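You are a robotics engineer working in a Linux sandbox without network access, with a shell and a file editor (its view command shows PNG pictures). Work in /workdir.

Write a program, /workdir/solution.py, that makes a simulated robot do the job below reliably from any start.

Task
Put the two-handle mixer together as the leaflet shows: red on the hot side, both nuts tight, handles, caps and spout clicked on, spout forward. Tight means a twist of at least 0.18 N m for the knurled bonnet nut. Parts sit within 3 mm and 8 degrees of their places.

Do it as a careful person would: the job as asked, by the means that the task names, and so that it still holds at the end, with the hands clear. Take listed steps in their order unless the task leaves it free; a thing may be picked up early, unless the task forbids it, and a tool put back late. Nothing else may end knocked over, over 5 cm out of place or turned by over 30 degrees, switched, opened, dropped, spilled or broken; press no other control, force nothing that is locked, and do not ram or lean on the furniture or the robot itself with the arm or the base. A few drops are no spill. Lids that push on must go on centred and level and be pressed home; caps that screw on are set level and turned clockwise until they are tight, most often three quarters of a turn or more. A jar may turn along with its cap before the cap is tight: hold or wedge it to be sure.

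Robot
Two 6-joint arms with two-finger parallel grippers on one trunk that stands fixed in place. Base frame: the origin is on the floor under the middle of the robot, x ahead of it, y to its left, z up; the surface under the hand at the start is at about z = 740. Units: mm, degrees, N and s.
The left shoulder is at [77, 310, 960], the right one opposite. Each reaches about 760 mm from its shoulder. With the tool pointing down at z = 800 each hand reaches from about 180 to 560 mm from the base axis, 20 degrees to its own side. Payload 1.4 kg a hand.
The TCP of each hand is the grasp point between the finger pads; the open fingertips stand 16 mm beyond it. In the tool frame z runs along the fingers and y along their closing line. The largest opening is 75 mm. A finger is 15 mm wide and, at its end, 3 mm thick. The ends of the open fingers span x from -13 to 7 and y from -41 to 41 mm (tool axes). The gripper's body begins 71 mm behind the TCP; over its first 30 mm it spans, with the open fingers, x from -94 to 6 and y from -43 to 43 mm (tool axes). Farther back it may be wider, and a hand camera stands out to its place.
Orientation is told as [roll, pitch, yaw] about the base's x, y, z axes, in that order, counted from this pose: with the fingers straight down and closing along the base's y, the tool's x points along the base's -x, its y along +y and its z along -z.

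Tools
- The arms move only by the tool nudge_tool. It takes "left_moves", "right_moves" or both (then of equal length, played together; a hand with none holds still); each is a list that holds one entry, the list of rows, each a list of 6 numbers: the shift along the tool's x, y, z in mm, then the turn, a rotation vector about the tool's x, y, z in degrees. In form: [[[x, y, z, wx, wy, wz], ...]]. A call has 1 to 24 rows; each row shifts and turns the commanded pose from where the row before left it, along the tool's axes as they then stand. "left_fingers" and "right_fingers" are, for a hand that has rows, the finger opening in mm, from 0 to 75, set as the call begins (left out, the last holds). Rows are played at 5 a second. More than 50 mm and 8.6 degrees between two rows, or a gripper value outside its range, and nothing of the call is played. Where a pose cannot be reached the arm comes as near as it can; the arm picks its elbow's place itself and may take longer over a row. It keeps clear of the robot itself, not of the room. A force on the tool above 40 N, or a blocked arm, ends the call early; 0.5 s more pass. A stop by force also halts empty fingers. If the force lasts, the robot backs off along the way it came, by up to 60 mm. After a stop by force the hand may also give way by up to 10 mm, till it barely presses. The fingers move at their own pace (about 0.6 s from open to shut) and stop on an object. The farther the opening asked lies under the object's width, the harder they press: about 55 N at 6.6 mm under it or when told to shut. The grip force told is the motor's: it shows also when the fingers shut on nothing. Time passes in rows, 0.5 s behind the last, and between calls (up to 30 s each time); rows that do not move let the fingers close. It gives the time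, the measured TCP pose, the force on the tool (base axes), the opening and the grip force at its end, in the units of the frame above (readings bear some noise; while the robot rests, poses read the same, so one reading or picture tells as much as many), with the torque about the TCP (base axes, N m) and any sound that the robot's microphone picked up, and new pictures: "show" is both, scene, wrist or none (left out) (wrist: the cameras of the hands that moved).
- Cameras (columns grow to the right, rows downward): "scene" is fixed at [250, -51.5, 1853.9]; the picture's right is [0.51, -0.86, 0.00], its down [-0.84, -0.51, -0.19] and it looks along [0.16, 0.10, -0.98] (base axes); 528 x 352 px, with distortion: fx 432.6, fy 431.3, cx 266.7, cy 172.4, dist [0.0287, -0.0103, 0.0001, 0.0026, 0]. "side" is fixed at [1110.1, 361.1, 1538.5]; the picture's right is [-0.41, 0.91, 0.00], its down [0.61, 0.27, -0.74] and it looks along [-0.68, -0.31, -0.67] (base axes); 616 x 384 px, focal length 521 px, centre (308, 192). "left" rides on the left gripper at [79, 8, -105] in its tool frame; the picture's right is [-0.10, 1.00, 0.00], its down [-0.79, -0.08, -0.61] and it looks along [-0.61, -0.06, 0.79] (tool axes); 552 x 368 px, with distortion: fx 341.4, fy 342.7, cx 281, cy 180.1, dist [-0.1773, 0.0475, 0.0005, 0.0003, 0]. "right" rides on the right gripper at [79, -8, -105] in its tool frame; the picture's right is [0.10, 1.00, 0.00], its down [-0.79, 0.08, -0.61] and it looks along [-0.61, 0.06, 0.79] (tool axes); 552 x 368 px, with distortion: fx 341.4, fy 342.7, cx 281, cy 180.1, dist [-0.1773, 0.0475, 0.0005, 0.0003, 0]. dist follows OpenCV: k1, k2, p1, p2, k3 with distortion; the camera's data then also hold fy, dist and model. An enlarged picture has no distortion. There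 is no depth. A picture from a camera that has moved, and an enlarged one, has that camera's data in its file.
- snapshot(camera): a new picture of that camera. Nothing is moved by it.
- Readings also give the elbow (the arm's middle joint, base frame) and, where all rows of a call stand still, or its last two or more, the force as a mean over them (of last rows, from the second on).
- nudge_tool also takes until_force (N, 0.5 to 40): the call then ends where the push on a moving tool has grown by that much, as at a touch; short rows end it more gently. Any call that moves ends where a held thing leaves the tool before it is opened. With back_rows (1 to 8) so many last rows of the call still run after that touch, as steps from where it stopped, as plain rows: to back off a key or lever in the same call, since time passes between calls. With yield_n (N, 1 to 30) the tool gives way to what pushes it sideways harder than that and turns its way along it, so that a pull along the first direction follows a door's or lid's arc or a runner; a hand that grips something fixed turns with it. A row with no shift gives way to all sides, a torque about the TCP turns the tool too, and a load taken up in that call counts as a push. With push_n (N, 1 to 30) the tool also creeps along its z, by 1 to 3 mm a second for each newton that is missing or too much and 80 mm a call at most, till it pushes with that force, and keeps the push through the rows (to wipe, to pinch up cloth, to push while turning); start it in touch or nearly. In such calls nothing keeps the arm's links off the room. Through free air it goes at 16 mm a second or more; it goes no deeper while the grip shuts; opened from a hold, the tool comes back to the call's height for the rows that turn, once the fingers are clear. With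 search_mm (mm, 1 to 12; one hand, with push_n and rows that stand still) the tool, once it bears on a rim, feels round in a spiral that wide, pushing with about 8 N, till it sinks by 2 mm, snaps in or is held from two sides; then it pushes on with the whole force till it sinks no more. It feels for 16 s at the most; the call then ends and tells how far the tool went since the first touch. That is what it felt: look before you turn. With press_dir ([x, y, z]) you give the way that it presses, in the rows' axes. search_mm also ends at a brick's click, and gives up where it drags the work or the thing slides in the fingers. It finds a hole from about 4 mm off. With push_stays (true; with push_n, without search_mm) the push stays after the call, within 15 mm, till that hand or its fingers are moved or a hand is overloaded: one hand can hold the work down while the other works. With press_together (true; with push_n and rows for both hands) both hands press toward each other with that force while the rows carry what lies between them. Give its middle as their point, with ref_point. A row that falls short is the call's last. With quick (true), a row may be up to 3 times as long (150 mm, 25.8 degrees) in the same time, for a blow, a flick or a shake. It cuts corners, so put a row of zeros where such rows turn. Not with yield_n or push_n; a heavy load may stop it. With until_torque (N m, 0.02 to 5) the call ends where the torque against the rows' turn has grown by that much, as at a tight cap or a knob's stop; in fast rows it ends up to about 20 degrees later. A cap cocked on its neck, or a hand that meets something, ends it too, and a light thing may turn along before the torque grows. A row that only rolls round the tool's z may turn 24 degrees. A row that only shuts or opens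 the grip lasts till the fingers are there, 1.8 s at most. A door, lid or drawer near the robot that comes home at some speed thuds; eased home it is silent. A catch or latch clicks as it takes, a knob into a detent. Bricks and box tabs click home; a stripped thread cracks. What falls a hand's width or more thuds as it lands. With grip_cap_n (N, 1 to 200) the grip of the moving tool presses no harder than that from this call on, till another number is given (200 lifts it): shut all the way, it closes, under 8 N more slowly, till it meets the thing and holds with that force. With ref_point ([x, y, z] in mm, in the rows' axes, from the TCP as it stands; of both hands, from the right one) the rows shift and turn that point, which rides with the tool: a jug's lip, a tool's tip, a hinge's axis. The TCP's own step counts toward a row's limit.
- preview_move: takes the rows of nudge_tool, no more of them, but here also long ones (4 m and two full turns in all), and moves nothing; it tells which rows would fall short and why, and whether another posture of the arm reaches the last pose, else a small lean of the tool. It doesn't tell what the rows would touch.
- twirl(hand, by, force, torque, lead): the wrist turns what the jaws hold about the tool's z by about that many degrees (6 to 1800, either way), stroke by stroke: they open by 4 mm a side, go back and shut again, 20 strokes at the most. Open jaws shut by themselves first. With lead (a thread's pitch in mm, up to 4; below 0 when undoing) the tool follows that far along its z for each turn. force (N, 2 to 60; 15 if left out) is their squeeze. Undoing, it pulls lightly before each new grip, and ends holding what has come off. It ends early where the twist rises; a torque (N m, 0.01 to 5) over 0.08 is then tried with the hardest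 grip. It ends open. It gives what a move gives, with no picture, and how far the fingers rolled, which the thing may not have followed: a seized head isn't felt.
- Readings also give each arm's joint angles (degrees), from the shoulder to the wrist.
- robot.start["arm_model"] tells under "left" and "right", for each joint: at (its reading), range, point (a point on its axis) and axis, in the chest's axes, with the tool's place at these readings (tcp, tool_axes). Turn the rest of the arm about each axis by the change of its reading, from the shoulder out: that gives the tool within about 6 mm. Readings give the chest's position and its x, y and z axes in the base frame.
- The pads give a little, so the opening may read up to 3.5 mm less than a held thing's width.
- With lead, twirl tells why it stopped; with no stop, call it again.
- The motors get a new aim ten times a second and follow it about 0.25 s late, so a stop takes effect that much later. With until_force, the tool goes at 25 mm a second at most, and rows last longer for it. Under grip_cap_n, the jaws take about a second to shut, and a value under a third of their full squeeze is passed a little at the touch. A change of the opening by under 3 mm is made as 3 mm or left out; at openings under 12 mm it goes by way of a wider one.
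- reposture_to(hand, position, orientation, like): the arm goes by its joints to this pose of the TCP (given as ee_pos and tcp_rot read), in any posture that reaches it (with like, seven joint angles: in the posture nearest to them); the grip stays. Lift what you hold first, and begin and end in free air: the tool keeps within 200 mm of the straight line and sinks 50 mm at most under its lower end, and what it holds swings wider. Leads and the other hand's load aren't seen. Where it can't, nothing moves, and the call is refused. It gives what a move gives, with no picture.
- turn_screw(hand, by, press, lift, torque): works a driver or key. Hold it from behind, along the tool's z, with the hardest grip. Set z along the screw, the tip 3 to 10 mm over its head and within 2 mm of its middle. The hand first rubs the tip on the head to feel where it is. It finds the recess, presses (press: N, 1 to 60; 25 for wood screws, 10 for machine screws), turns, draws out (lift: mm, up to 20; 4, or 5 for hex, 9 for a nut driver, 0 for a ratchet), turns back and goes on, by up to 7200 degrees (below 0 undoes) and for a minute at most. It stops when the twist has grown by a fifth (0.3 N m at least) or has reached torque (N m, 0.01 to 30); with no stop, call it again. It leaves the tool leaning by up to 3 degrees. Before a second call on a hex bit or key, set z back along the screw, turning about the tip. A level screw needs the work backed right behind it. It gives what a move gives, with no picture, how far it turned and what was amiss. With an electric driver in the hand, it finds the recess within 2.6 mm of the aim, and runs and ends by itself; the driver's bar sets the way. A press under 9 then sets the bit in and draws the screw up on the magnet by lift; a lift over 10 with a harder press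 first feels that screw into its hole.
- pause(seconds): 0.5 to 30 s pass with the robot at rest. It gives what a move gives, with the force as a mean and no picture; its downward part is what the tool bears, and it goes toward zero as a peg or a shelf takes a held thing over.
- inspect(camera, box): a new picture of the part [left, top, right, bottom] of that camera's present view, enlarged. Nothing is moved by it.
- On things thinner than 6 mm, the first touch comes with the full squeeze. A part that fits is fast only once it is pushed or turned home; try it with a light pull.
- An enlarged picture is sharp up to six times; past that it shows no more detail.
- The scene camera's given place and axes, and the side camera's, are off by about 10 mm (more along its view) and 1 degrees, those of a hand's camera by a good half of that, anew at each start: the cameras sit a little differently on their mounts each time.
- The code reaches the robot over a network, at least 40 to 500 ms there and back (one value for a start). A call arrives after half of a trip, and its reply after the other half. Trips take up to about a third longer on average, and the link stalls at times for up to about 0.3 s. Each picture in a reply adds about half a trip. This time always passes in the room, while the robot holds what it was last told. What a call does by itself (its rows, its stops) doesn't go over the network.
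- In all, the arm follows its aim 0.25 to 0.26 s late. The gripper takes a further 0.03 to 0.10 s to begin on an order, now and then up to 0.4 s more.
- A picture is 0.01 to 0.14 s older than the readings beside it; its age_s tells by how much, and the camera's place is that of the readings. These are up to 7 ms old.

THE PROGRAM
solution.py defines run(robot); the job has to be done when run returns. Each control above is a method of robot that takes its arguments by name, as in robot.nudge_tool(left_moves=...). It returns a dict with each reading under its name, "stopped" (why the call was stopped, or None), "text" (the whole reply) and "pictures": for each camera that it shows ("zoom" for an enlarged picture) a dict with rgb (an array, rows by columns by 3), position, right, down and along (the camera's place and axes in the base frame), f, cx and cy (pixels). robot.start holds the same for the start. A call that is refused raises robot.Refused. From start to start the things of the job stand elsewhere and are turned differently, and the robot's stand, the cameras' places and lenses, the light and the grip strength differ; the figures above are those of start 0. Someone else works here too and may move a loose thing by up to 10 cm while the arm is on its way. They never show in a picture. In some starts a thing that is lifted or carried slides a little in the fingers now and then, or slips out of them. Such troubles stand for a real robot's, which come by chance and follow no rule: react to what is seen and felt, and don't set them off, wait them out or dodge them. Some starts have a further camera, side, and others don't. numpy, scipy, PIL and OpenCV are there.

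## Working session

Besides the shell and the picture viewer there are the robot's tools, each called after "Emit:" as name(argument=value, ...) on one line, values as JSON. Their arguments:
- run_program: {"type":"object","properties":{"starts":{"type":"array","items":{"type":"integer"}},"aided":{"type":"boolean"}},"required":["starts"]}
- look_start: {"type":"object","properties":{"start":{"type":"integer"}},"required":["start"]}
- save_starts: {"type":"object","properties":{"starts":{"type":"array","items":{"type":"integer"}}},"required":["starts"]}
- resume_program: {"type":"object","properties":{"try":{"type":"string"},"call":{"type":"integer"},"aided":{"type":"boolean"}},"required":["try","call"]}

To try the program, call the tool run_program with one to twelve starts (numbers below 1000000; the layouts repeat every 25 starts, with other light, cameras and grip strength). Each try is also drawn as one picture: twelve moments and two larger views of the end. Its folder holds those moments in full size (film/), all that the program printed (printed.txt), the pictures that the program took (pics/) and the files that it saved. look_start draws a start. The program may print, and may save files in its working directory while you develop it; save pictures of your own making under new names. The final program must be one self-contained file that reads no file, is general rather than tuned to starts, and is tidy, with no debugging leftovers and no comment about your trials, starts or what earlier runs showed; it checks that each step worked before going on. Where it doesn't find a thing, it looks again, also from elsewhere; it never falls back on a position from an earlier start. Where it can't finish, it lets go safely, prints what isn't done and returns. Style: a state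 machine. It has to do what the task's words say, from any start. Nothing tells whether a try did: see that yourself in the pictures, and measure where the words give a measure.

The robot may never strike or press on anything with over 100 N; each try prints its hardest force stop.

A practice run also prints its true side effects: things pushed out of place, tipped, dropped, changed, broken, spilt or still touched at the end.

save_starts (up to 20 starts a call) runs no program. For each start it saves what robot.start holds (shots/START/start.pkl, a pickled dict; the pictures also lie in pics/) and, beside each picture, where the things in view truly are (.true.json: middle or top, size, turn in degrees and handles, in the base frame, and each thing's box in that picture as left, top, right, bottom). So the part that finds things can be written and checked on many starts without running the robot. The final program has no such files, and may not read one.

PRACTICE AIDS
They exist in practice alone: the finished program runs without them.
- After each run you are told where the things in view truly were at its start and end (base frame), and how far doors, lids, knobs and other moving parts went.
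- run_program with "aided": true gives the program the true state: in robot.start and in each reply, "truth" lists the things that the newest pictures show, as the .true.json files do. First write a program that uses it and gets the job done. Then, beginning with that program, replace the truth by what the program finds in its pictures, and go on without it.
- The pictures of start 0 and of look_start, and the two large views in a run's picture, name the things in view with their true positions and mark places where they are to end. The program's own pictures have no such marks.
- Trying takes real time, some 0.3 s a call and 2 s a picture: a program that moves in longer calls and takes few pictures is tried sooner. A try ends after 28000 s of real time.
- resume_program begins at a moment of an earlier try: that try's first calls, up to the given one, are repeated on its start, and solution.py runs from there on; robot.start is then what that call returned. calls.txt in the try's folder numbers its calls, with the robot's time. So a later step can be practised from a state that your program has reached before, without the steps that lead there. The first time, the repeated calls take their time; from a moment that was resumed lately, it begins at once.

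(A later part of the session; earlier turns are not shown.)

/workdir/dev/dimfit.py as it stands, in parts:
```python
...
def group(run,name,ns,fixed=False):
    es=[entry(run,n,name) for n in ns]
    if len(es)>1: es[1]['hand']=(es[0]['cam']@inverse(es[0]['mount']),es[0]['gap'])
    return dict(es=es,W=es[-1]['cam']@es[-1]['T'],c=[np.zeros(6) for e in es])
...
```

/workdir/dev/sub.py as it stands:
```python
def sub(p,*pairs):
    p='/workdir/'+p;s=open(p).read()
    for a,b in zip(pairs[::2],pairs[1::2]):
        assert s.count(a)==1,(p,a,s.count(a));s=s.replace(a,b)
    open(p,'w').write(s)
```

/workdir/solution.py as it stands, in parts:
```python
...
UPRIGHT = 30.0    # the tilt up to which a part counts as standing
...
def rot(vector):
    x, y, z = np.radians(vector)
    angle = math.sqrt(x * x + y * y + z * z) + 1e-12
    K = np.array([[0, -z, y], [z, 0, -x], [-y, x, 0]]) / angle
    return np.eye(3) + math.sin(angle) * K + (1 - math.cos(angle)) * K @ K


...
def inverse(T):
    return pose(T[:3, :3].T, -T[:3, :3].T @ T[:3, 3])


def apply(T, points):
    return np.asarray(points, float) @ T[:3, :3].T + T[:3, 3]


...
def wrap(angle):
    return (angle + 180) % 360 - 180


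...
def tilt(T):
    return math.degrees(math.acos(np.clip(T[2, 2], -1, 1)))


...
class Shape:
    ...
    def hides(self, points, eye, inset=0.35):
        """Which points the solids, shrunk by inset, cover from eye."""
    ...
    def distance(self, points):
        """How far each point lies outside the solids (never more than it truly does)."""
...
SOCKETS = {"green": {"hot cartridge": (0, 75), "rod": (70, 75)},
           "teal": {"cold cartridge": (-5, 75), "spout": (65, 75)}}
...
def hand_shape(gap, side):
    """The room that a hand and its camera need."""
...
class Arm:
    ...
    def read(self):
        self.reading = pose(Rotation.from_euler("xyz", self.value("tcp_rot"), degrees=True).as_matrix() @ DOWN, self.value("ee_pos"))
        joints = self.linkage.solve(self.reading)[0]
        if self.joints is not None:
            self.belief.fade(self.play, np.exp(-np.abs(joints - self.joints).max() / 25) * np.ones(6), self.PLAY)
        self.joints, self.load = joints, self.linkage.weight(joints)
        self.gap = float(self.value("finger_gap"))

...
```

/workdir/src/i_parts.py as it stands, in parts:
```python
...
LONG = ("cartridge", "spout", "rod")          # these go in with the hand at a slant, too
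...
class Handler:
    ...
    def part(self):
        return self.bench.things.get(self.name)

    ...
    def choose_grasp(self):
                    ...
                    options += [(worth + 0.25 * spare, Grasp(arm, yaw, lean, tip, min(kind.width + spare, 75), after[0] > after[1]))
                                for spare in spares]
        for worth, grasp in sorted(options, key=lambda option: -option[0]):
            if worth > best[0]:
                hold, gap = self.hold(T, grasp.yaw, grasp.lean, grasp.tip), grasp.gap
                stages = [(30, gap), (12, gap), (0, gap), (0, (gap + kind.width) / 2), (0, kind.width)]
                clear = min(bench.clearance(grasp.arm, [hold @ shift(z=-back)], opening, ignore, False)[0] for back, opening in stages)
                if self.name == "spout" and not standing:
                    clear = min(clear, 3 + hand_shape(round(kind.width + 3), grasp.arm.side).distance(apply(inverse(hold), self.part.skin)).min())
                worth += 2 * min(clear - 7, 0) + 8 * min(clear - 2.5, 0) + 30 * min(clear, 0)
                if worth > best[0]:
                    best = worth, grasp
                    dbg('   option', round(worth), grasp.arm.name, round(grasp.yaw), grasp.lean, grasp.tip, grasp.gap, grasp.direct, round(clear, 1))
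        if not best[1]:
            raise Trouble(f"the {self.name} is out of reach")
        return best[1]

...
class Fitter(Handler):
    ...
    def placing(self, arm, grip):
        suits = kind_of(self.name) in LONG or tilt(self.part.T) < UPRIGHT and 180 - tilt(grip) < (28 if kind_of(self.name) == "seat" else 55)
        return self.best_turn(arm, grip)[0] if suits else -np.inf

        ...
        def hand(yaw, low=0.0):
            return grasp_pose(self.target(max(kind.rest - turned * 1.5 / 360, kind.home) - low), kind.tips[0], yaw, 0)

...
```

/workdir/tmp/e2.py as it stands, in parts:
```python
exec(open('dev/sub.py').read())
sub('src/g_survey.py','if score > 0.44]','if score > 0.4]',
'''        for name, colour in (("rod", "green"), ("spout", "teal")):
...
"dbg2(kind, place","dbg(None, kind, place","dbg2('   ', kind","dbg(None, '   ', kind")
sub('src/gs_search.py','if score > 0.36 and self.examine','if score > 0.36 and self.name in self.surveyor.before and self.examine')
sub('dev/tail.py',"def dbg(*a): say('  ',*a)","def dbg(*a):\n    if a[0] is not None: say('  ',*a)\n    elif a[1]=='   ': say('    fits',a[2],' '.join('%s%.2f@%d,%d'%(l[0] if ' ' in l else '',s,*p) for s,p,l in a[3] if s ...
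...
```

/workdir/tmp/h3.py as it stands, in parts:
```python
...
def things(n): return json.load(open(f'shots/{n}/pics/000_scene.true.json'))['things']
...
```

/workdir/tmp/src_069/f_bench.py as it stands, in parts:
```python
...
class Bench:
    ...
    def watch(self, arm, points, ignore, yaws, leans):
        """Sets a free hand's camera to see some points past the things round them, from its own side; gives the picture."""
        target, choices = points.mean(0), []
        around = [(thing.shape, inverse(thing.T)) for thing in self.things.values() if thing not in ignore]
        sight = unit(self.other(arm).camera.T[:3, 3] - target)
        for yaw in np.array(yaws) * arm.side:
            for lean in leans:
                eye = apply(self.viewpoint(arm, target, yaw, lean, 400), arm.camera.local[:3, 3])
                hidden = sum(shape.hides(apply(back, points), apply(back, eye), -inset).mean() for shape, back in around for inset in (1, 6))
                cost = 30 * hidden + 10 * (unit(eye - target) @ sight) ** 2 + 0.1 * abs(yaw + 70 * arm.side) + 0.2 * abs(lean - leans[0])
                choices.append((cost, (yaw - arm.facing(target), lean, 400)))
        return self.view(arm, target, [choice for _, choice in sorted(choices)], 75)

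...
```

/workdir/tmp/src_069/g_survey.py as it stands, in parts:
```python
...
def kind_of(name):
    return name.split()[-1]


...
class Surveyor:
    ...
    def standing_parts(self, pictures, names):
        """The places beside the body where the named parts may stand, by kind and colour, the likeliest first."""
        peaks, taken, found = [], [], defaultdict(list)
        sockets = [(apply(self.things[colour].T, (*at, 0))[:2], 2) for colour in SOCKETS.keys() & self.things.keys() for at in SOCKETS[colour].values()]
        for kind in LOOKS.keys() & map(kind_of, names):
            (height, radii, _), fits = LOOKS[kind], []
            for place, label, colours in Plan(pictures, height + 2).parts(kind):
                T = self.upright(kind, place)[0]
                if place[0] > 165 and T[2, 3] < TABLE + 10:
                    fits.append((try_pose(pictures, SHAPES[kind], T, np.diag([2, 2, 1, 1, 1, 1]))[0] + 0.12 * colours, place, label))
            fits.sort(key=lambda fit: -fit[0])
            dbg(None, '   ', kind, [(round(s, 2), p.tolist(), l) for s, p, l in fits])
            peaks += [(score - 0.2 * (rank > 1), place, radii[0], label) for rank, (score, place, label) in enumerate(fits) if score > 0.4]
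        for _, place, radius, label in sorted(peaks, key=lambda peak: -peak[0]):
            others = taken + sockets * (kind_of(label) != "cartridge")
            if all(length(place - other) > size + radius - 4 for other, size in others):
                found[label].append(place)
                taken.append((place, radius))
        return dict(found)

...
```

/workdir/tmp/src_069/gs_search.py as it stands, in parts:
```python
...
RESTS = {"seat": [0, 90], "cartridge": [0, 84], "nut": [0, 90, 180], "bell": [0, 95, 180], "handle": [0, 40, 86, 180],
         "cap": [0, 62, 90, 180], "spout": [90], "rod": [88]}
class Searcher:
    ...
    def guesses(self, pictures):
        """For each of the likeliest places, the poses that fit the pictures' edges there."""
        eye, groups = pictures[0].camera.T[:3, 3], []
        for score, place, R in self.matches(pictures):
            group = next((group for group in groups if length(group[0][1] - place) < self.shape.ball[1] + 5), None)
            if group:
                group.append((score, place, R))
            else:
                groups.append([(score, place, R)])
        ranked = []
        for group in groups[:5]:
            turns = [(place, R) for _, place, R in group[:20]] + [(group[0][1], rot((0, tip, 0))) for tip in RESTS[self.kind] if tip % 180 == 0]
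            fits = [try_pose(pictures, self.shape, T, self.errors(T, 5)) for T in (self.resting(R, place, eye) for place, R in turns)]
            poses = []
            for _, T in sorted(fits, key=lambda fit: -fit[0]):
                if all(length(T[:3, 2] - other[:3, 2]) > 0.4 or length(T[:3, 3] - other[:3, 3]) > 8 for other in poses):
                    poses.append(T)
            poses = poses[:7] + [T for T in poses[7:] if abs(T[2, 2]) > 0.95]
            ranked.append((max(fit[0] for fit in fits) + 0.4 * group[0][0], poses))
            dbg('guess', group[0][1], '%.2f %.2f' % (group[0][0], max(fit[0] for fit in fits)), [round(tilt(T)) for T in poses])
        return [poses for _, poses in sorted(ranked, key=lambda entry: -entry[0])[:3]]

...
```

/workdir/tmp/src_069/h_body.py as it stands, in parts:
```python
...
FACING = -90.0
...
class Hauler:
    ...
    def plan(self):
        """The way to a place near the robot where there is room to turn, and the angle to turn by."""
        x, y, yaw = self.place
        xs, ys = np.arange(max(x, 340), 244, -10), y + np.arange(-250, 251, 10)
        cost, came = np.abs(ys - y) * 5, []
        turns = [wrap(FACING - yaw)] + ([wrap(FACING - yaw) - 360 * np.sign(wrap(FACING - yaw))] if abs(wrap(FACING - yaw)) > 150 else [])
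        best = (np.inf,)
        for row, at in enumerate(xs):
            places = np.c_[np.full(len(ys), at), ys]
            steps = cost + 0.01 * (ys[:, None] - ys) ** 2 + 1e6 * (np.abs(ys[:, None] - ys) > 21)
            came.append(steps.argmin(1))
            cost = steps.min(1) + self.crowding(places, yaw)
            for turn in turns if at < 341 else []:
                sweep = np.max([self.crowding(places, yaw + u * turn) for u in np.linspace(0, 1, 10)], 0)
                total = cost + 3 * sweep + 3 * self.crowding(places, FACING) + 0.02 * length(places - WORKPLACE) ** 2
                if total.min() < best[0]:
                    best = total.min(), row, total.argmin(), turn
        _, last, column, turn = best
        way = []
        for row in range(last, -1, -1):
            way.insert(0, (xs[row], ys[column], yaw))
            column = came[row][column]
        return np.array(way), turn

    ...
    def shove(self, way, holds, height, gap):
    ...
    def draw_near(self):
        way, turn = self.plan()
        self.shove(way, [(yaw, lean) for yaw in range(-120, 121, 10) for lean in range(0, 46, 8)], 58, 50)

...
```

```bash
cd /workdir; python3 - <<'P'
exec(open('dev/sub.py').read())
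sub('src/h_body.py','''        way, turn = self.plan()
        self.shove(way, [(yaw, lean) for''','''        self.shove(self.plan()[0], [(yaw, lean) for''',
'''        turns = [wrap(FACING - yaw)] + ([wrap(FACING - yaw) - 360 * np.sign(wrap(FACING - yaw))] if abs(wrap(FACING - yaw)) > 150 else [])
''','''        short = wrap(FACING - yaw)
        turns = [short, short - 360 * np.sign(short)] if abs(short) > 150 else [short]
''')
sub('src/f_bench.py','''                hidden = sum(shape.hides(apply(back, points), apply(back, eye), -inset).mean() for shape, back in around for inset in (1, 6))
''','''                hidden = sum(shape.hides(apply(back, points), apply(back, eye), -inset).mean()
                             for shape, back in around for inset in (1, 6))
''')
sub('src/g_survey.py','''        sockets = [(apply(self.things[colour].T, (*at, 0))[:2], 2) for colour in SOCKETS.keys() & self.things.keys() for at in SOCKETS[colour].values()]
''','''        sockets = [(apply(self.things[colour].T, (*at, 0))[:2], 2)
                   for colour in SOCKETS.keys() & self.things.keys() for at in SOCKETS[colour].values()]
''')
sub('src/gs_search.py','''            turns = [(place, R) for _, place, R in group[:20]] + [(group[0][1], rot((0, tip, 0))) for tip in RESTS[self.kind] if tip % 180 == 0]
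''','''            turns = [(place, R) for _, place, R in group[:20]]
            turns += [(group[0][1], rot((0, tip, 0))) for tip in RESTS[self.kind] if tip % 180 == 0]
''')
sub('src/i_parts.py','''                    clear = min(clear, 3 + hand_shape(round(kind.width + 3), grasp.arm.side).distance(apply(inverse(hold), self.part.skin)).min())
''','''                    hand = hand_shape(round(kind.width + 3), grasp.arm.side)
                    clear = min(clear, 3 + hand.distance(apply(inverse(hold), self.part.skin)).min())
''',
'''        suits = kind_of(self.name) in LONG or tilt(self.part.T) < UPRIGHT and 180 - tilt(grip) < (28 if kind_of(self.name) == "seat" else 55)
''','''        kind = kind_of(self.name)
        suits = kind in LONG or tilt(self.part.T) < UPRIGHT and 180 - tilt(grip) < (28 if kind == "seat" else 55)
''')
P
dev/b.sh; timeout 500 python3 tmp/m2.py 24 2>&1 | tail -3; dev/rel.sh; awk 'length>140' solution.py | wc -l; rm -rf tmp/src_070; cp -r src tmp/src_070; cp solution.py tmp/release_070.py; python3 -c "
import importlib.util,sys
s=importlib.util.spec_from_file_location('solution','/workdir/solution.py');m=importlib.util.module_from_spec(s);sys.modules['solution']=m;s.loader.exec_module(m);print(m.run)"; tail -8 solution.py
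```

```text
  grip rod left 0 25 87 35.6 True tilt 0
The mixer is put together.
150.04284262657166 2087
2224 solution.py
0
<function run at 0x7f428f5760c0>
            with suppress(*self.troubles):
                action()
        return None


def run(robot):
    job = Job(robot)
    job.run(job.survey)
```

Emit:
run_program(starts=[500,501,502,503,504,505,506,507,508,509,510,511], aided=false)

```text
start 500: the program ran to its end; ended at 1877 s after 1170 calls; force stops 0; side effects: none; picture: runs/070_start500/film.png
truly, at the start (base frame, mm): faucet body middle [537.0, -52.0, 783.0], turned -128.0 degrees; rubber seat middle [442.0, 146.0, 749.0], turned -10.0 degrees; hot cartridge middle [600.0, 230.0, 775.0], turned -90.0 degrees; cover bell middle [525.0, 290.0, 768.0], turned -90.0 degrees; rubber seat middle [445.0, -380.0, 749.0], turned -90.0 degrees; cold cartridge middle [600.0, -315.0, 775.0], turned -90.0 degrees; cover bell middle [525.0, -260.0, 768.0], turned -90.0 degrees; drain lift rod middle [600.0, 160.0, 794.0], turned -90.0 degrees; knurled bonnet nut middle [441.0, 205.0, 752.0], turned 18.0 degrees; red banded handle middle [529.0, 220.0, 759.0], turned 28.0 degrees; hot index cap middle [459.0, 366.0, 748.0], turned 37.0 degrees; knurled bonnet nut middle [383.0, -313.0, 748.0], turned 151.0 degrees; blue banded handle middle [525.0, -340.0, 759.0], turned -90.0 degrees; cold index cap middle [465.0, -280.0, 752.0], turned 140.0 degrees; faucet spout middle [564.0, -385.0, 801.0], turned -90.0 degrees; faucet fittings tray middle [525.0, -320.0, 754.0], turned -90.0 degrees
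truly, at the end (base frame, mm): faucet body middle [298.0, -5.0, 783.0], turned -94.0 degrees; rubber seat middle [304.0, 70.0, 797.0], turned 20.0 degrees; hot cartridge middle [304.0, 70.0, 833.0], turned -134.0 degrees; cover bell middle [303.0, 71.0, 816.0], turned -134.0 degrees; rubber seat middle [292.0, -81.0, 797.0], turned 15.0 degrees; cold cartridge middle [292.0, -81.0, 833.0], turned -45.0 degrees; cover bell middle [293.0, -82.0, 816.0], turned -44.0 degrees; drain lift rod middle [321.0, -7.0, 842.0], turned -99.0 degrees; knurled bonnet nut middle [304.0, 71.0, 827.0], turned -19.0 degrees; red banded handle middle [304.0, 70.0, 864.0], turned -30.0 degrees; hot index cap middle [304.0, 70.0, 881.0], turned -67.0 degrees; knurled bonnet nut middle [292.0, -81.0, 827.0], turned -175.0 degrees; blue banded handle middle [292.0, -81.0, 864.0], turned -119.0 degrees; cold index cap middle [292.0, -81.0, 881.0], turned -173.0 degrees; faucet spout middle [263.0, -3.0, 850.0], turned -94.0 degrees; faucet fittings tray middle [522.0, -319.0, 754.0], turned -91.0 degrees
The hot nut is tight at 0.33 N m.
The cold nut is tight at 0.48 N m.
The mixer is put together.

start 501: the program ran to its end; ended at 1463 s after 1157 calls; force stops 0; side effects: none; picture: runs/070_start501/film.png
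truly, at the start (base frame, mm): faucet body middle [540.0, -10.0, 783.0], turned -99.0 degrees; rubber seat middle [396.0, 196.0, 745.0], turned 156.0 degrees; hot cartridge middle [600.0, 280.0, 775.0], turned -90.0 degrees; cover bell middle [525.0, 340.0, 768.0], turned -90.0 degrees; rubber seat middle [445.0, -330.0, 749.0], turned -90.0 degrees; cold cartridge middle [600.0, -265.0, 775.0], turned -90.0 degrees; cover bell middle [525.0, -210.0, 768.0], turned -90.0 degrees; drain lift rod middle [600.0, 210.0, 794.0], turned -90.0 degrees; knurled bonnet nut middle [450.0, 280.0, 752.0], turned -90.0 degrees; red banded handle middle [530.0, 185.0, 759.0], turned -111.0 degrees; hot index cap middle [418.0, 357.0, 752.0], turned -177.0 degrees; knurled bonnet nut middle [450.0, -270.0, 752.0], turned -90.0 degrees; blue banded handle middle [525.0, -290.0, 759.0], turned -90.0 degrees; cold index cap middle [404.0, -132.0, 748.0], turned -98.0 degrees; faucet spout middle [564.0, -335.0, 801.0], turned -90.0 degrees; faucet fittings tray middle [525.0, -270.0, 754.0], turned -90.0 degrees
truly, at the end (base frame, mm): faucet body middle [308.0, -3.0, 783.0], turned -85.0 degrees; rubber seat middle [300.0, 73.0, 797.0], turned 106.0 degrees; hot cartridge middle [300.0, 73.0, 833.0], turned -135.0 degrees; cover bell middle [300.0, 73.0, 816.0], turned -136.0 degrees; rubber seat middle [314.0, -78.0, 797.0], turned -89.0 degrees; cold cartridge middle [314.0, -78.0, 833.0], turned -44.0 degrees; cover bell middle [314.0, -79.0, 816.0], turned -60.0 degrees; drain lift rod middle [331.0, 0.0, 842.0], turned -100.0 degrees; knurled bonnet nut middle [301.0, 73.0, 827.0], turned -124.0 degrees; red banded handle middle [300.0, 73.0, 864.0], turned -171.0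 degrees; hot index cap middle [300.0, 73.0, 881.0], turned 139.0 degrees; knurled bonnet nut middle [315.0, -78.0, 827.0], turned -53.0 degrees; blue banded handle middle [314.0, -78.0, 864.0], turned -120.0 degrees; cold index cap middle [314.0, -78.0, 881.0], turned -68.0 degrees; faucet spout middle [273.0, -6.0, 850.0], turned -85.0 degrees; faucet tray middle [525.0, 280.0, 754.0], turned -90.0 degrees
Trouble: the hot nut is not where it was.
The hot nut is tight at 0.37 N m.
The cold nut is tight at 0.29 N m.
The mixer is put together.

start 502: the program ran to its end; ended at 2069 s after 1146 calls; force stops 0; side effects: none; picture: runs/070_start502/film.png
truly, at the start (base frame, mm): faucet body middle [515.0, 19.0, 783.0], turned -96.0 degrees; rubber seat middle [395.0, 251.0, 745.0], turned 8.0 degrees; hot cartridge middle [600.0, 280.0, 775.0], turned -90.0 degrees; cover bell middle [525.0, 340.0, 768.0], turned -90.0 degrees; rubber seat middle [445.0, -330.0, 749.0], turned -90.0 degrees; cold cartridge middle [600.0, -265.0, 775.0], turned -90.0 degrees; cover bell middle [525.0, -210.0, 768.0], turned -90.0 degrees; drain lift rod middle [600.0, 210.0, 794.0], turned -90.0 degrees; knurled bonnet nut middle [381.0, 190.0, 748.0], turned 0.0 degrees; red banded handle middle [496.0, 196.0, 759.0], turned -94.0 degrees; hot index cap middle [405.0, 411.0, 748.0], turned -12.0 degrees; knurled bonnet nut middle [382.0, -175.0, 748.0], turned -101.0 degrees; blue banded handle middle [525.0, -290.0, 759.0], turned -90.0 degrees; cold index cap middle [473.0, -150.0, 749.0], turned 100.0 degrees; faucet spout middle [564.0, -335.0, 801.0], turned -90.0 degrees; faucet tray middle [525.0, 280.0, 754.0], turned -90.0 degrees
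truly, at the end (base frame, mm): faucet body middle [311.0, 4.0, 783.0], turned -101.0 degrees; rubber seat middle [325.0, 79.0, 797.0], turned -33.0 degrees; hot cartridge middle [325.0, 78.0, 833.0], turned -131.0 degrees; cover bell middle [325.0, 79.0, 816.0], turned -131.0 degrees; cold cartridge middle [297.0, -71.0, 833.0], turned -40.0 degrees; cover bell middle [297.0, -72.0, 816.0], turned -55.0 degrees; drain lift rod middle [335.0, -2.0, 842.0], turned -116.0 degrees; knurled bonnet nut middle [325.0, 79.0, 827.0], turned -34.0 degrees; red banded handle middle [325.0, 78.0, 864.0], turned -59.0 degrees; hot index cap middle [325.0, 78.0, 881.0], turned -127.0 degrees; knurled bonnet nut middle [297.0, -71.0, 827.0], turned -73.0 degrees; blue banded handle middle [297.0, -71.0, 864.0], turned -115.0 degrees; cold index cap middle [297.0, -71.0, 881.0], turned 50.0 degrees; faucet spout middle [277.0, 10.0, 850.0], turned -100.0 degrees; faucet fittings tray middle [523.0, -270.0, 754.0], turned -90.0 degrees; faucet tray middle [525.0, 280.0, 754.0], turned -90.0 degrees
The hot nut is tight at 0.35 N m.
The cold nut is tight at 0.32 N m.
The mixer is put together.

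start 503: the program ran to its end; ended at 1648 s after 1170 calls; force stops 0; side effects: none; picture: runs/070_start503/film.png
truly, at the start (base frame, mm): faucet body middle [544.0, 4.0, 783.0], turned -119.0 degrees; rubber seat middle [378.0, 278.0, 745.0], turned -34.0 degrees; hot cartridge middle [600.0, 280.0, 775.0], turned -90.0 degrees; cover bell middle [525.0, 340.0, 768.0], turned -90.0 degrees; rubber seat middle [445.0, -330.0, 749.0], turned -90.0 degrees; cold cartridge middle [600.0, -265.0, 775.0], turned -90.0 degrees; cover bell middle [525.0, -210.0, 768.0], turned -90.0 degrees; drain lift rod middle [600.0, 210.0, 794.0], turned -90.0 degrees; knurled bonnet nut middle [375.0, 220.0, 748.0], turned 0.0 degrees; red banded handle middle [477.0, 245.0, 759.0], turned 153.0 degrees; hot index cap middle [290.0, 350.0, 748.0], turned 129.0 degrees; knurled bonnet nut middle [389.0, -168.0, 748.0], turned 163.0 degrees; blue banded handle middle [525.0, -290.0, 759.0], turned -90.0 degrees; cold index cap middle [457.0, -241.0, 752.0], turned 37.0 degrees; faucet spout middle [564.0, -335.0, 801.0], turned -90.0 degrees; faucet tray middle [525.0, 280.0, 754.0], turned -90.0 degrees
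truly, at the end (base frame, mm): faucet body middle [303.0, -3.0, 783.0], turned -93.0 degrees; rubber seat middle [307.0, 72.0, 797.0], turned -77.0 degrees; hot cartridge middle [307.0, 73.0, 833.0], turned -132.0 degrees; cover bell middle [308.0, 74.0, 816.0], turned -133.0 degrees; rubber seat middle [299.0, -79.0, 797.0], turned -76.0 degrees; cold cartridge middle [299.0, -79.0, 833.0], turned -44.0 degrees; cover bell middle [299.0, -79.0, 816.0], turned -57.0 degrees; drain lift rod middle [328.0, -5.0, 842.0], turned -108.0 degrees; knurled bonnet nut middle [308.0, 73.0, 827.0], turned -35.0 degrees; red banded handle middle [307.0, 73.0, 864.0], turned 110.0 degrees; hot index cap middle [307.0, 73.0, 881.0], turned 72.0 degrees; knurled bonnet nut middle [299.0, -79.0, 827.0], turned -173.0 degrees; blue banded handle middle [299.0, -79.0, 864.0], turned -117.0 degrees; cold index cap middle [299.0, -79.0, 881.0], turned 71.0 degrees; faucet spout middle [269.0, -2.0, 850.0], turned -92.0 degrees; faucet tray middle [524.0, 280.0, 754.0], turned -90.0 degrees
The hot nut is tight at 0.35 N m.
The cold nut is tight at 0.34 N m.
The mixer is put together.

start 504: the program ran to its end; ended at 1767 s after 1228 calls; force stops 0; side effects: none; picture: runs/070_start504/film.png
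truly, at the start (base frame, mm): faucet body middle [508.0, -144.0, 783.0], turned 15.0 degrees; rubber seat middle [505.0, 190.0, 749.0], turned 108.0 degrees; hot cartridge middle [600.0, 180.0, 775.0], turned -90.0 degrees; cover bell middle [525.0, 240.0, 768.0], turned -90.0 degrees; rubber seat middle [445.0, -430.0, 749.0], turned -90.0 degrees; cold cartridge middle [600.0, -365.0, 775.0], turned -90.0 degrees; cover bell middle [525.0, -310.0, 768.0], turned -90.0 degrees; drain lift rod middle [600.0, 110.0, 794.0], turned -90.0 degrees; knurled bonnet nut middle [289.0, 105.0, 748.0], turned -28.0 degrees; red banded handle middle [498.0, 118.0, 759.0], turned 121.0 degrees; hot index cap middle [336.0, 259.0, 748.0], turned 42.0 degrees; knurled bonnet nut middle [444.0, -336.0, 752.0], turned -78.0 degrees; blue banded handle middle [525.0, -390.0, 759.0], turned -90.0 degrees; cold index cap middle [381.0, -325.0, 748.0], turned -26.0 degrees; faucet spout middle [564.0, -435.0, 801.0], turned -90.0 degrees; faucet fittings tray middle [525.0, -370.0, 754.0], turned -90.0 degrees
truly, at the end (base frame, mm): faucet body middle [306.0, -71.0, 783.0], turned -88.0 degrees; rubber seat middle [303.0, 5.0, 797.0], turned 81.0 degrees; hot cartridge middle [303.0, 5.0, 833.0], turned -123.0 degrees; cover bell middle [303.0, 6.0, 816.0], turned -138.0 degrees; rubber seat middle [309.0, -146.0, 797.0], turned 2.0 degrees; cold cartridge middle [309.0, -146.0, 833.0], turned -58.0 degrees; cover bell middle [309.0, -146.0, 816.0], turned -57.0 degrees; drain lift rod middle [329.0, -71.0, 842.0], turned -102.0 degrees; knurled bonnet nut middle [303.0, 5.0, 827.0], turned -43.0 degrees; red banded handle middle [303.0, 5.0, 864.0], turned 73.0 degrees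; hot index cap middle [303.0, 5.0, 881.0], turned 9.0 degrees; knurled bonnet nut middle [309.0, -147.0, 827.0], turned -23.0 degrees; blue banded handle middle [309.0, -146.0, 864.0], turned -132.0 degrees; cold index cap middle [309.0, -146.0, 881.0], turned 6.0 degrees; faucet spout middle [271.0, -72.0, 850.0], turned -87.0 degrees; faucet fittings tray middle [522.0, -368.0, 754.0], turned -90.0 degrees
The hot nut is tight at 0.32 N m.
The cold nut is tight at 0.31 N m.
The mixer is put together.

start 505: the program ran to its end; ended at 1561 s after 1100 calls; force stops 0; side effects: none; picture: runs/070_start505/film.png
truly, at the start (base frame, mm): faucet body middle [521.0, -7.0, 783.0], turned -95.0 degrees; rubber seat middle [442.0, 161.0, 745.0], turned 7.0 degrees; hot cartridge middle [600.0, 280.0, 775.0], turned -90.0 degrees; cover bell middle [525.0, 340.0, 768.0], turned -90.0 degrees; rubber seat middle [445.0, -330.0, 749.0], turned -90.0 degrees; cold cartridge middle [600.0, -265.0, 775.0], turned -90.0 degrees; cover bell middle [525.0, -210.0, 768.0], turned -90.0 degrees; drain lift rod middle [600.0, 210.0, 794.0], turned -90.0 degrees; knurled bonnet nut middle [450.0, 280.0, 752.0], turned -90.0 degrees; red banded handle middle [508.0, 186.0, 759.0], turned 44.0 degrees; hot index cap middle [343.0, 310.0, 748.0], turned -31.0 degrees; knurled bonnet nut middle [427.0, -252.0, 752.0], turned -9.0 degrees; blue banded handle middle [525.0, -290.0, 759.0], turned -90.0 degrees; cold index cap middle [384.0, -129.0, 748.0], turned 22.0 degrees; faucet spout middle [564.0, -335.0, 801.0], turned -90.0 degrees; faucet tray middle [525.0, 280.0, 754.0], turned -90.0 degrees
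truly, at the end (base frame, mm): faucet body middle [304.0, 18.0, 783.0], turned -104.0 degrees; hot cartridge middle [322.0, 91.0, 833.0], turned -124.0 degrees; cover bell middle [323.0, 92.0, 816.0], turned -124.0 degrees; cold cartridge middle [285.0, -56.0, 833.0], turned -45.0 degrees; cover bell middle [284.0, -57.0, 816.0], turned -59.0 degrees; drain lift rod middle [327.0, 10.0, 842.0], turned -119.0 degrees; knurled bonnet nut middle [322.0, 91.0, 827.0], turned -131.0 degrees; red banded handle middle [322.0, 91.0, 864.0], turned -5.0 degrees; hot index cap middle [322.0, 91.0, 881.0], turned -65.0 degrees; knurled bonnet nut middle [285.0, -56.0, 827.0], turned 28.0 degrees; blue banded handle middle [285.0, -56.0, 864.0], turned -118.0 degrees; cold index cap middle [285.0, -56.0, 881.0], turned 39.0 degrees; faucet spout middle [270.0, 26.0, 850.0], turned -104.0 degrees; faucet fittings tray middle [523.0, -270.0, 754.0], turned -90.0 degrees; faucet tray middle [525.0, 280.0, 754.0], turned -90.0 degrees
The hot nut is tight at 0.34 N m.
The cold nut is tight at 0.34 N m.
The mixer is put together.

start 506: the program ran to its end; ended at 2053 s after 1250 calls; force stops 0; side effects: none; picture: runs/070_start506/film.png
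truly, at the start (base frame, mm): faucet body middle [553.0, 19.0, 783.0], turned 78.0 degrees; rubber seat middle [377.0, 142.0, 745.0], turned -177.0 degrees; hot cartridge middle [600.0, 280.0, 775.0], turned -90.0 degrees; cover bell middle [525.0, 340.0, 768.0], turned -90.0 degrees; rubber seat middle [445.0, -330.0, 749.0], turned -90.0 degrees; cold cartridge middle [600.0, -265.0, 775.0], turned -90.0 degrees; cover bell middle [525.0, -210.0, 768.0], turned -90.0 degrees; drain lift rod middle [600.0, 210.0, 794.0], turned -90.0 degrees; knurled bonnet nut middle [381.0, 236.0, 748.0], turned 20.0 degrees; red banded handle middle [495.0, 233.0, 759.0], turned -60.0 degrees; hot index cap middle [343.0, 414.0, 748.0], turned 106.0 degrees; knurled bonnet nut middle [448.0, -281.0, 752.0], turned 8.0 degrees; blue banded handle middle [525.0, -290.0, 759.0], turned -90.0 degrees; cold index cap middle [395.0, -226.0, 750.0], turned 98.0 degrees; faucet spout middle [564.0, -335.0, 801.0], turned -90.0 degrees; faucet tray middle [525.0, 280.0, 754.0], turned -90.0 degrees
truly, at the end (base frame, mm): faucet body middle [296.0, -16.0, 783.0], turned -88.0 degrees; hot cartridge middle [293.0, 59.0, 833.0], turned -137.0 degrees; cover bell middle [293.0, 60.0, 816.0], turned -137.0 degrees; cold cartridge middle [298.0, -92.0, 833.0], turned -48.0 degrees; cover bell middle [298.0, -92.0, 816.0], turned -62.0 degrees; drain lift rod middle [320.0, -17.0, 842.0], turned -103.0 degrees; knurled bonnet nut middle [293.0, 60.0, 827.0], turned -21.0 degrees; red banded handle middle [293.0, 59.0, 864.0], turned -93.0 degrees; hot index cap middle [293.0, 59.0, 881.0], turned 29.0 degrees; knurled bonnet nut middle [298.0, -92.0, 827.0], turned 26.0 degrees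; blue banded handle middle [298.0, -92.0, 864.0], turned -165.0 degrees; cold index cap middle [298.0, -92.0, 881.0], turned 141.0 degrees; faucet spout middle [261.0, -18.0, 850.0], turned -87.0 degrees; faucet tray middle [525.0, 280.0, 754.0], turned -90.0 degrees; faucet fittings tray middle [522.0, -269.0, 754.0], turned -91.0 degrees
The hot nut is tight at 0.32 N m.
The cold nut is tight at 0.33 N m.
Trouble: the right hand was stopped on its way.
The mixer is put together.

start 507: the program ran to its end; ended at 1879 s after 1246 calls; force stops 0; side effects: none; picture: runs/070_start507/film.png
truly, at the start (base frame, mm): faucet body middle [519.0, -95.0, 783.0], turned 18.0 degrees; rubber seat middle [425.0, 136.0, 749.0], turned 63.0 degrees; hot cartridge middle [600.0, 180.0, 775.0], turned -90.0 degrees; cover bell middle [525.0, 240.0, 768.0], turned -90.0 degrees; rubber seat middle [445.0, -430.0, 749.0], turned -90.0 degrees; cold cartridge middle [600.0, -365.0, 775.0], turned -90.0 degrees; cover bell middle [525.0, -310.0, 768.0], turned -90.0 degrees; drain lift rod middle [600.0, 110.0, 794.0], turned -90.0 degrees; knurled bonnet nut middle [382.0, 61.0, 748.0], turned 120.0 degrees; red banded handle middle [531.0, 92.0, 759.0], turned -70.0 degrees; hot index cap middle [330.0, 312.0, 748.0], turned 46.0 degrees; knurled bonnet nut middle [450.0, -370.0, 752.0], turned -90.0 degrees; blue banded handle middle [525.0, -390.0, 759.0], turned -90.0 degrees; cold index cap middle [385.0, -348.0, 748.0], turned -13.0 degrees; faucet spout middle [564.0, -435.0, 801.0], turned -90.0 degrees; faucet fittings tray middle [525.0, -370.0, 754.0], turned -90.0 degrees
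truly, at the end (base frame, mm): faucet body middle [276.0, -9.0, 783.0], turned -88.0 degrees; rubber seat middle [275.0, 67.0, 797.0], turned 14.0 degrees; hot cartridge middle [275.0, 67.0, 833.0], turned -124.0 degrees; cover bell middle [274.0, 68.0, 816.0], turned -124.0 degrees; cold cartridge middle [279.0, -84.0, 833.0], turned -34.0 degrees; cover bell middle [279.0, -85.0, 816.0], turned -49.0 degrees; drain lift rod middle [301.0, -9.0, 842.0], turned -104.0 degrees; knurled bonnet nut middle [274.0, 67.0, 827.0], turned 129.0 degrees; red banded handle middle [275.0, 67.0, 864.0], turned -43.0 degrees; hot index cap middle [275.0, 67.0, 881.0], turned -3.0 degrees; knurled bonnet nut middle [279.0, -85.0, 827.0], turned -42.0 degrees; blue banded handle middle [279.0, -84.0, 864.0], turned -124.0 degrees; cold index cap middle [279.0, -84.0, 881.0], turned 44.0 degrees; faucet spout middle [242.0, -10.0, 850.0], turned -88.0 degrees; faucet fittings tray middle [523.0, -369.0, 754.0], turned -90.0 degrees
The hot nut is tight at 0.32 N m.
The cold nut is tight at 0.33 N m.
Trouble: the fingers do not get round the hot handle.
The mixer is put together.

start 508: the program ran to its end; ended at 1695 s after 1210 calls; force stops 0; side effects: none; picture: runs/070_start508/film.png
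truly, at the start (base frame, mm): faucet body middle [532.0, 11.0, 783.0], turned -82.0 degrees; rubber seat middle [375.0, 165.0, 745.0], turned 30.0 degrees; hot cartridge middle [618.0, 285.0, 775.0], turned -93.0 degrees; cover bell middle [546.0, 349.0, 768.0], turned -93.0 degrees; rubber seat middle [445.0, -330.0, 749.0], turned -90.0 degrees; cold cartridge middle [600.0, -265.0, 775.0], turned -90.0 degrees; cover bell middle [525.0, -210.0, 768.0], turned -90.0 degrees; drain lift rod middle [613.0, 215.0, 794.0], turned -93.0 degrees; knurled bonnet nut middle [453.0, 277.0, 752.0], turned 80.0 degrees; red banded handle middle [546.0, 200.0, 759.0], turned -170.0 degrees; hot index cap middle [453.0, 378.0, 752.0], turned 22.0 degrees; knurled bonnet nut middle [383.0, -297.0, 748.0], turned -100.0 degrees; blue banded handle middle [525.0, -290.0, 759.0], turned -90.0 degrees; cold index cap middle [464.0, -235.0, 752.0], turned 40.0 degrees; faucet spout middle [564.0, -335.0, 801.0], turned -90.0 degrees; faucet tray middle [543.0, 289.0, 754.0], turned -93.0 degrees
truly, at the end (base frame, mm): faucet body middle [309.0, -9.0, 783.0], turned -86.0 degrees; rubber seat middle [303.0, 67.0, 797.0], turned 14.0 degrees; hot cartridge middle [303.0, 66.0, 833.0], turned -141.0 degrees; cover bell middle [304.0, 66.0, 816.0], turned -139.0 degrees; rubber seat middle [315.0, -85.0, 797.0], turned -91.0 degrees; cold cartridge middle [314.0, -85.0, 833.0], turned -46.0 degrees; cover bell middle [315.0, -86.0, 816.0], turned -31.0 degrees; drain lift rod middle [332.0, -7.0, 842.0], turned -104.0 degrees; knurled bonnet nut middle [303.0, 67.0, 827.0], turned 21.0 degrees; red banded handle middle [303.0, 66.0, 864.0], turned -141.0 degrees; hot index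 cap middle [303.0, 66.0, 881.0], turned -36.0 degrees; knurled bonnet nut middle [315.0, -85.0, 827.0], turned -68.0 degrees; blue banded handle middle [314.0, -85.0, 864.0], turned -120.0 degrees; cold index cap middle [314.0, -85.0, 881.0], turned 70.0 degrees; faucet spout middle [275.0, -12.0, 850.0], turned -85.0 degrees; faucet fittings tray middle [522.0, -269.0, 754.0], turned -91.0 degrees
The hot nut is tight at 0.32 N m.
The cold nut is tight at 0.33 N m.
Trouble: the right hand was stopped on its way.
The mixer is put together.

start 509: the program ran to its end; ended at 1759 s after 1167 calls; force stops 0; side effects: none; picture: runs/070_start509/film.png
truly, at the start (base frame, mm): faucet body middle [538.0, -135.0, 783.0], turned -10.0 degrees; rubber seat middle [439.0, 48.0, 745.0], turned 68.0 degrees; hot cartridge middle [614.0, 189.0, 775.0], turned -88.0 degrees; cover bell middle [538.0, 247.0, 768.0], turned -88.0 degrees; rubber seat middle [444.0, -411.0, 749.0], turned -91.0 degrees; cold cartridge middle [600.0, -349.0, 775.0], turned -91.0 degrees; cover bell middle [526.0, -293.0, 768.0], turned -91.0 degrees; drain lift rod middle [616.0, 119.0, 794.0], turned -88.0 degrees; knurled bonnet nut middle [377.0, 40.0, 748.0], turned 4.0 degrees; red banded handle middle [495.0, 46.0, 755.0], turned 178.0 degrees; hot index cap middle [330.0, 215.0, 748.0], turned -95.0 degrees; knurled bonnet nut middle [465.0, -331.0, 752.0], turned -1.0 degrees; blue banded handle middle [525.0, -373.0, 759.0], turned -91.0 degrees; cold index cap middle [450.0, -273.0, 752.0], turned -117.0 degrees; faucet spout middle [563.0, -418.0, 801.0], turned -91.0 degrees; faucet tray middle [539.0, 187.0, 754.0], turned -88.0 degrees
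truly, at the end (base frame, mm): faucet body middle [277.0, -45.0, 783.0], turned -87.0 degrees; rubber seat middle [273.0, 30.0, 797.0], turned 87.0 degrees; hot cartridge middle [273.0, 30.0, 833.0], turned -131.0 degrees; cover bell middle [273.0, 31.0, 816.0], turned -145.0 degrees; rubber seat middle [281.0, -121.0, 797.0], turned 12.0 degrees; cold cartridge middle [281.0, -121.0, 833.0], turned -48.0 degrees; cover bell middle [281.0, -121.0, 816.0], turned -48.0 degrees; drain lift rod middle [302.0, -43.0, 842.0], turned -101.0 degrees; knurled bonnet nut middle [273.0, 31.0, 827.0], turned -15.0 degrees; red banded handle middle [273.0, 30.0, 864.0], turned -179.0 degrees; hot index cap middle [273.0, 30.0, 881.0], turned -136.0 degrees; knurled bonnet nut middle [281.0, -121.0, 827.0], turned 65.0 degrees; blue banded handle middle [281.0, -121.0, 864.0], turned -123.0 degrees; cold index cap middle [281.0, -121.0, 881.0], turned -119.0 degrees; faucet spout middle [243.0, -47.0, 850.0], turned -87.0 degrees; faucet fittings tray middle [523.0, -352.0, 754.0], turned -91.0 degrees
The hot nut is tight at 0.29 N m.
The cold nut is tight at 0.29 N m.
The mixer is put together.

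start 510: the program ran to its end; ended at 1474 s after 1155 calls; force stops 0; side effects: none; picture: runs/070_start510/film.png
truly, at the start (base frame, mm): faucet body middle [527.0, 17.0, 783.0], turned -102.0 degrees; rubber seat middle [385.0, 189.0, 745.0], turned -92.0 degrees; hot cartridge middle [606.0, 278.0, 775.0], turned -91.0 degrees; cover bell middle [532.0, 339.0, 768.0], turned -91.0 degrees; rubber seat middle [445.0, -332.0, 749.0], turned -87.0 degrees; cold cartridge middle [597.0, -260.0, 775.0], turned -87.0 degrees; cover bell middle [519.0, -208.0, 768.0], turned -87.0 degrees; drain lift rod middle [605.0, 208.0, 794.0], turned -91.0 degrees; knurled bonnet nut middle [378.0, 283.0, 748.0], turned -65.0 degrees; red banded handle middle [530.0, 259.0, 759.0], turned -91.0 degrees; hot index cap middle [374.0, 426.0, 748.0], turned 28.0 degrees; knurled bonnet nut middle [466.0, -248.0, 752.0], turned 4.0 degrees; blue banded handle middle [523.0, -288.0, 759.0], turned -87.0 degrees; cold index cap middle [423.0, -191.0, 752.0], turned 7.0 degrees; faucet spout middle [564.0, -331.0, 801.0], turned -87.0 degrees; faucet tray middle [531.0, 279.0, 754.0], turned -91.0 degrees
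truly, at the end (base frame, mm): faucet body middle [306.0, 7.0, 783.0], turned -104.0 degrees; rubber seat middle [324.0, 80.0, 797.0], turned -121.0 degrees; hot cartridge middle [324.0, 80.0, 833.0], turned -135.0 degrees; cover bell middle [324.0, 80.0, 816.0], turned -135.0 degrees; rubber seat middle [287.0, -67.0, 797.0], turned 18.0 degrees; cold cartridge middle [287.0, -67.0, 833.0], turned -40.0 degrees; cover bell middle [287.0, -67.0, 816.0], turned -57.0 degrees; drain lift rod middle [329.0, 0.0, 842.0], turned -120.0 degrees; knurled bonnet nut middle [324.0, 81.0, 827.0], turned -121.0 degrees; red banded handle middle [324.0, 80.0, 864.0], turned -150.0 degrees; hot index cap middle [324.0, 80.0, 881.0], turned -31.0 degrees; knurled bonnet nut middle [287.0, -67.0, 827.0], turned -16.0 degrees; blue banded handle middle [287.0, -67.0, 864.0], turned -117.0 degrees; cold index cap middle [287.0, -67.0, 881.0], turned 39.0 degrees; faucet spout middle [272.0, 15.0, 850.0], turned -103.0 degrees; faucet tray middle [531.0, 279.0, 754.0], turned -91.0 degrees
The hot nut is tight at 0.33 N m.
Trouble: the cold nut is not where it was.
The cold nut is tight at 0.35 N m.
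The mixer is put together.

start 511: the program ran to its end; ended at 1781 s after 1291 calls; force stops 1, the hardest at 40 N; side effects: none; picture: runs/070_start511/film.png
truly, at the start (base frame, mm): faucet body middle [533.0, 14.0, 783.0], turned -77.0 degrees; rubber seat middle [437.0, 278.0, 749.0], turned 72.0 degrees; hot cartridge middle [600.0, 280.0, 775.0], turned -90.0 degrees; cover bell middle [525.0, 340.0, 768.0], turned -90.0 degrees; rubber seat middle [448.0, -323.0, 749.0], turned -86.0 degrees; cold cartridge middle [598.0, -247.0, 775.0], turned -86.0 degrees; cover bell middle [519.0, -198.0, 768.0], turned -86.0 degrees; drain lift rod middle [600.0, 210.0, 794.0], turned -90.0 degrees; knurled bonnet nut middle [376.0, 249.0, 748.0], turned 3.0 degrees; red banded handle middle [549.0, 214.0, 759.0], turned 101.0 degrees; hot index cap middle [395.0, 327.0, 750.0], turned -162.0 degrees; knurled bonnet nut middle [448.0, -263.0, 752.0], turned -86.0 degrees; blue banded handle middle [525.0, -277.0, 759.0], turned -86.0 degrees; cold index cap middle [417.0, -194.0, 752.0], turned -87.0 degrees; faucet spout middle [567.0, -319.0, 801.0], turned -86.0 degrees; faucet fittings tray middle [523.0, -257.0, 754.0], turned -86.0 degrees
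truly, at the end (base frame, mm): faucet body middle [301.0, -1.0, 783.0], turned -88.0 degrees; rubber seat middle [298.0, 75.0, 797.0], turned -33.0 degrees; hot cartridge middle [298.0, 74.0, 833.0], turned -137.0 degrees; cover bell middle [297.0, 75.0, 816.0], turned -168.0 degrees; rubber seat middle [305.0, -77.0, 797.0], turned 14.0 degrees; cold cartridge middle [304.0, -77.0, 833.0], turned -43.0 degrees; cover bell middle [304.0, -78.0, 816.0], turned -59.0 degrees; drain lift rod middle [324.0, -1.0, 842.0], turned -93.0 degrees; knurled bonnet nut middle [298.0, 75.0, 827.0], turned -38.0 degrees; red banded handle middle [298.0, 74.0, 864.0], turned 69.0 degrees; hot index cap middle [298.0, 74.0, 881.0], turned 147.0 degrees; knurled bonnet nut middle [304.0, -77.0, 827.0], turned -82.0 degrees; blue banded handle middle [304.0, -77.0, 864.0], turned -119.0 degrees; cold index cap middle [304.0, -77.0, 881.0], turned -44.0 degrees; faucet spout middle [267.0, -3.0, 850.0], turned -87.0 degrees; faucet tray middle [525.0, 280.0, 754.0], turned -90.0 degrees
Trouble: the hot seat is not where it was.
The hot nut is tight at 0.34 N m.
The cold nut is tight at 0.31 N m.
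Trouble: the left hand was stopped on its way.
The mixer is put together.
```

```bash
cd /workdir; cmp solution.py tmp/release_070.py && echo "solution.py is the release that ran"; cmp solution.py runs/070_start500/solution.py && echo same-as-run; ls runs/070_start506; ls runs/070_start506/film; ls runs/070_start506/pics | wc -l; ls runs/070_start506/pics | head -5; for s in 501 506 507 508 510 511; do echo "-- $s"; cat runs/070_start$s/printed.txt; grep -v -E "^[0-9]+ [0-9.]+ s [a-z_]+$" runs/070_start$s/calls.txt | head; done
```

```text
solution.py is the release that ran
same-as-run
calls.txt
film
film.png
pics
printed.txt
solution.py
00_0s.png
01_57s.png
02_120s.png
03_190s.png
04_309s.png
05_483s.png
06_738s.png
07_908s.png
08_1127s.png
09_1395s.png
10_1718s.png
11_2053s.png
1078
000_left.json
000_left.png
000_right.json
000_right.png
000_scene.json
-- 501
Trouble: the hot nut is not where it was.
The hot nut is tight at 0.37 N m.
The cold nut is tight at 0.29 N m.
The mixer is put together.
-- 506
The hot nut is tight at 0.32 N m.
The cold nut is tight at 0.33 N m.
Trouble: the right hand was stopped on its way.
The mixer is put together.
-- 507
The hot nut is tight at 0.32 N m.
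The cold nut is tight at 0.33 N m.
Trouble: the fingers do not get round the hot handle.
The mixer is put together.
-- 508
The hot nut is tight at 0.32 N m.
The cold nut is tight at 0.33 N m.
Trouble: the right hand was stopped on its way.
The mixer is put together.
-- 510
The hot nut is tight at 0.33 N m.
Trouble: the cold nut is not where it was.
The cold nut is tight at 0.35 N m.
The mixer is put together.
-- 511
Trouble: the hot seat is not where it was.
The hot nut is tight at 0.34 N m.
The cold nut is tight at 0.31 N m.
Trouble: the left hand was stopped on its way.
The mixer is put together.
```

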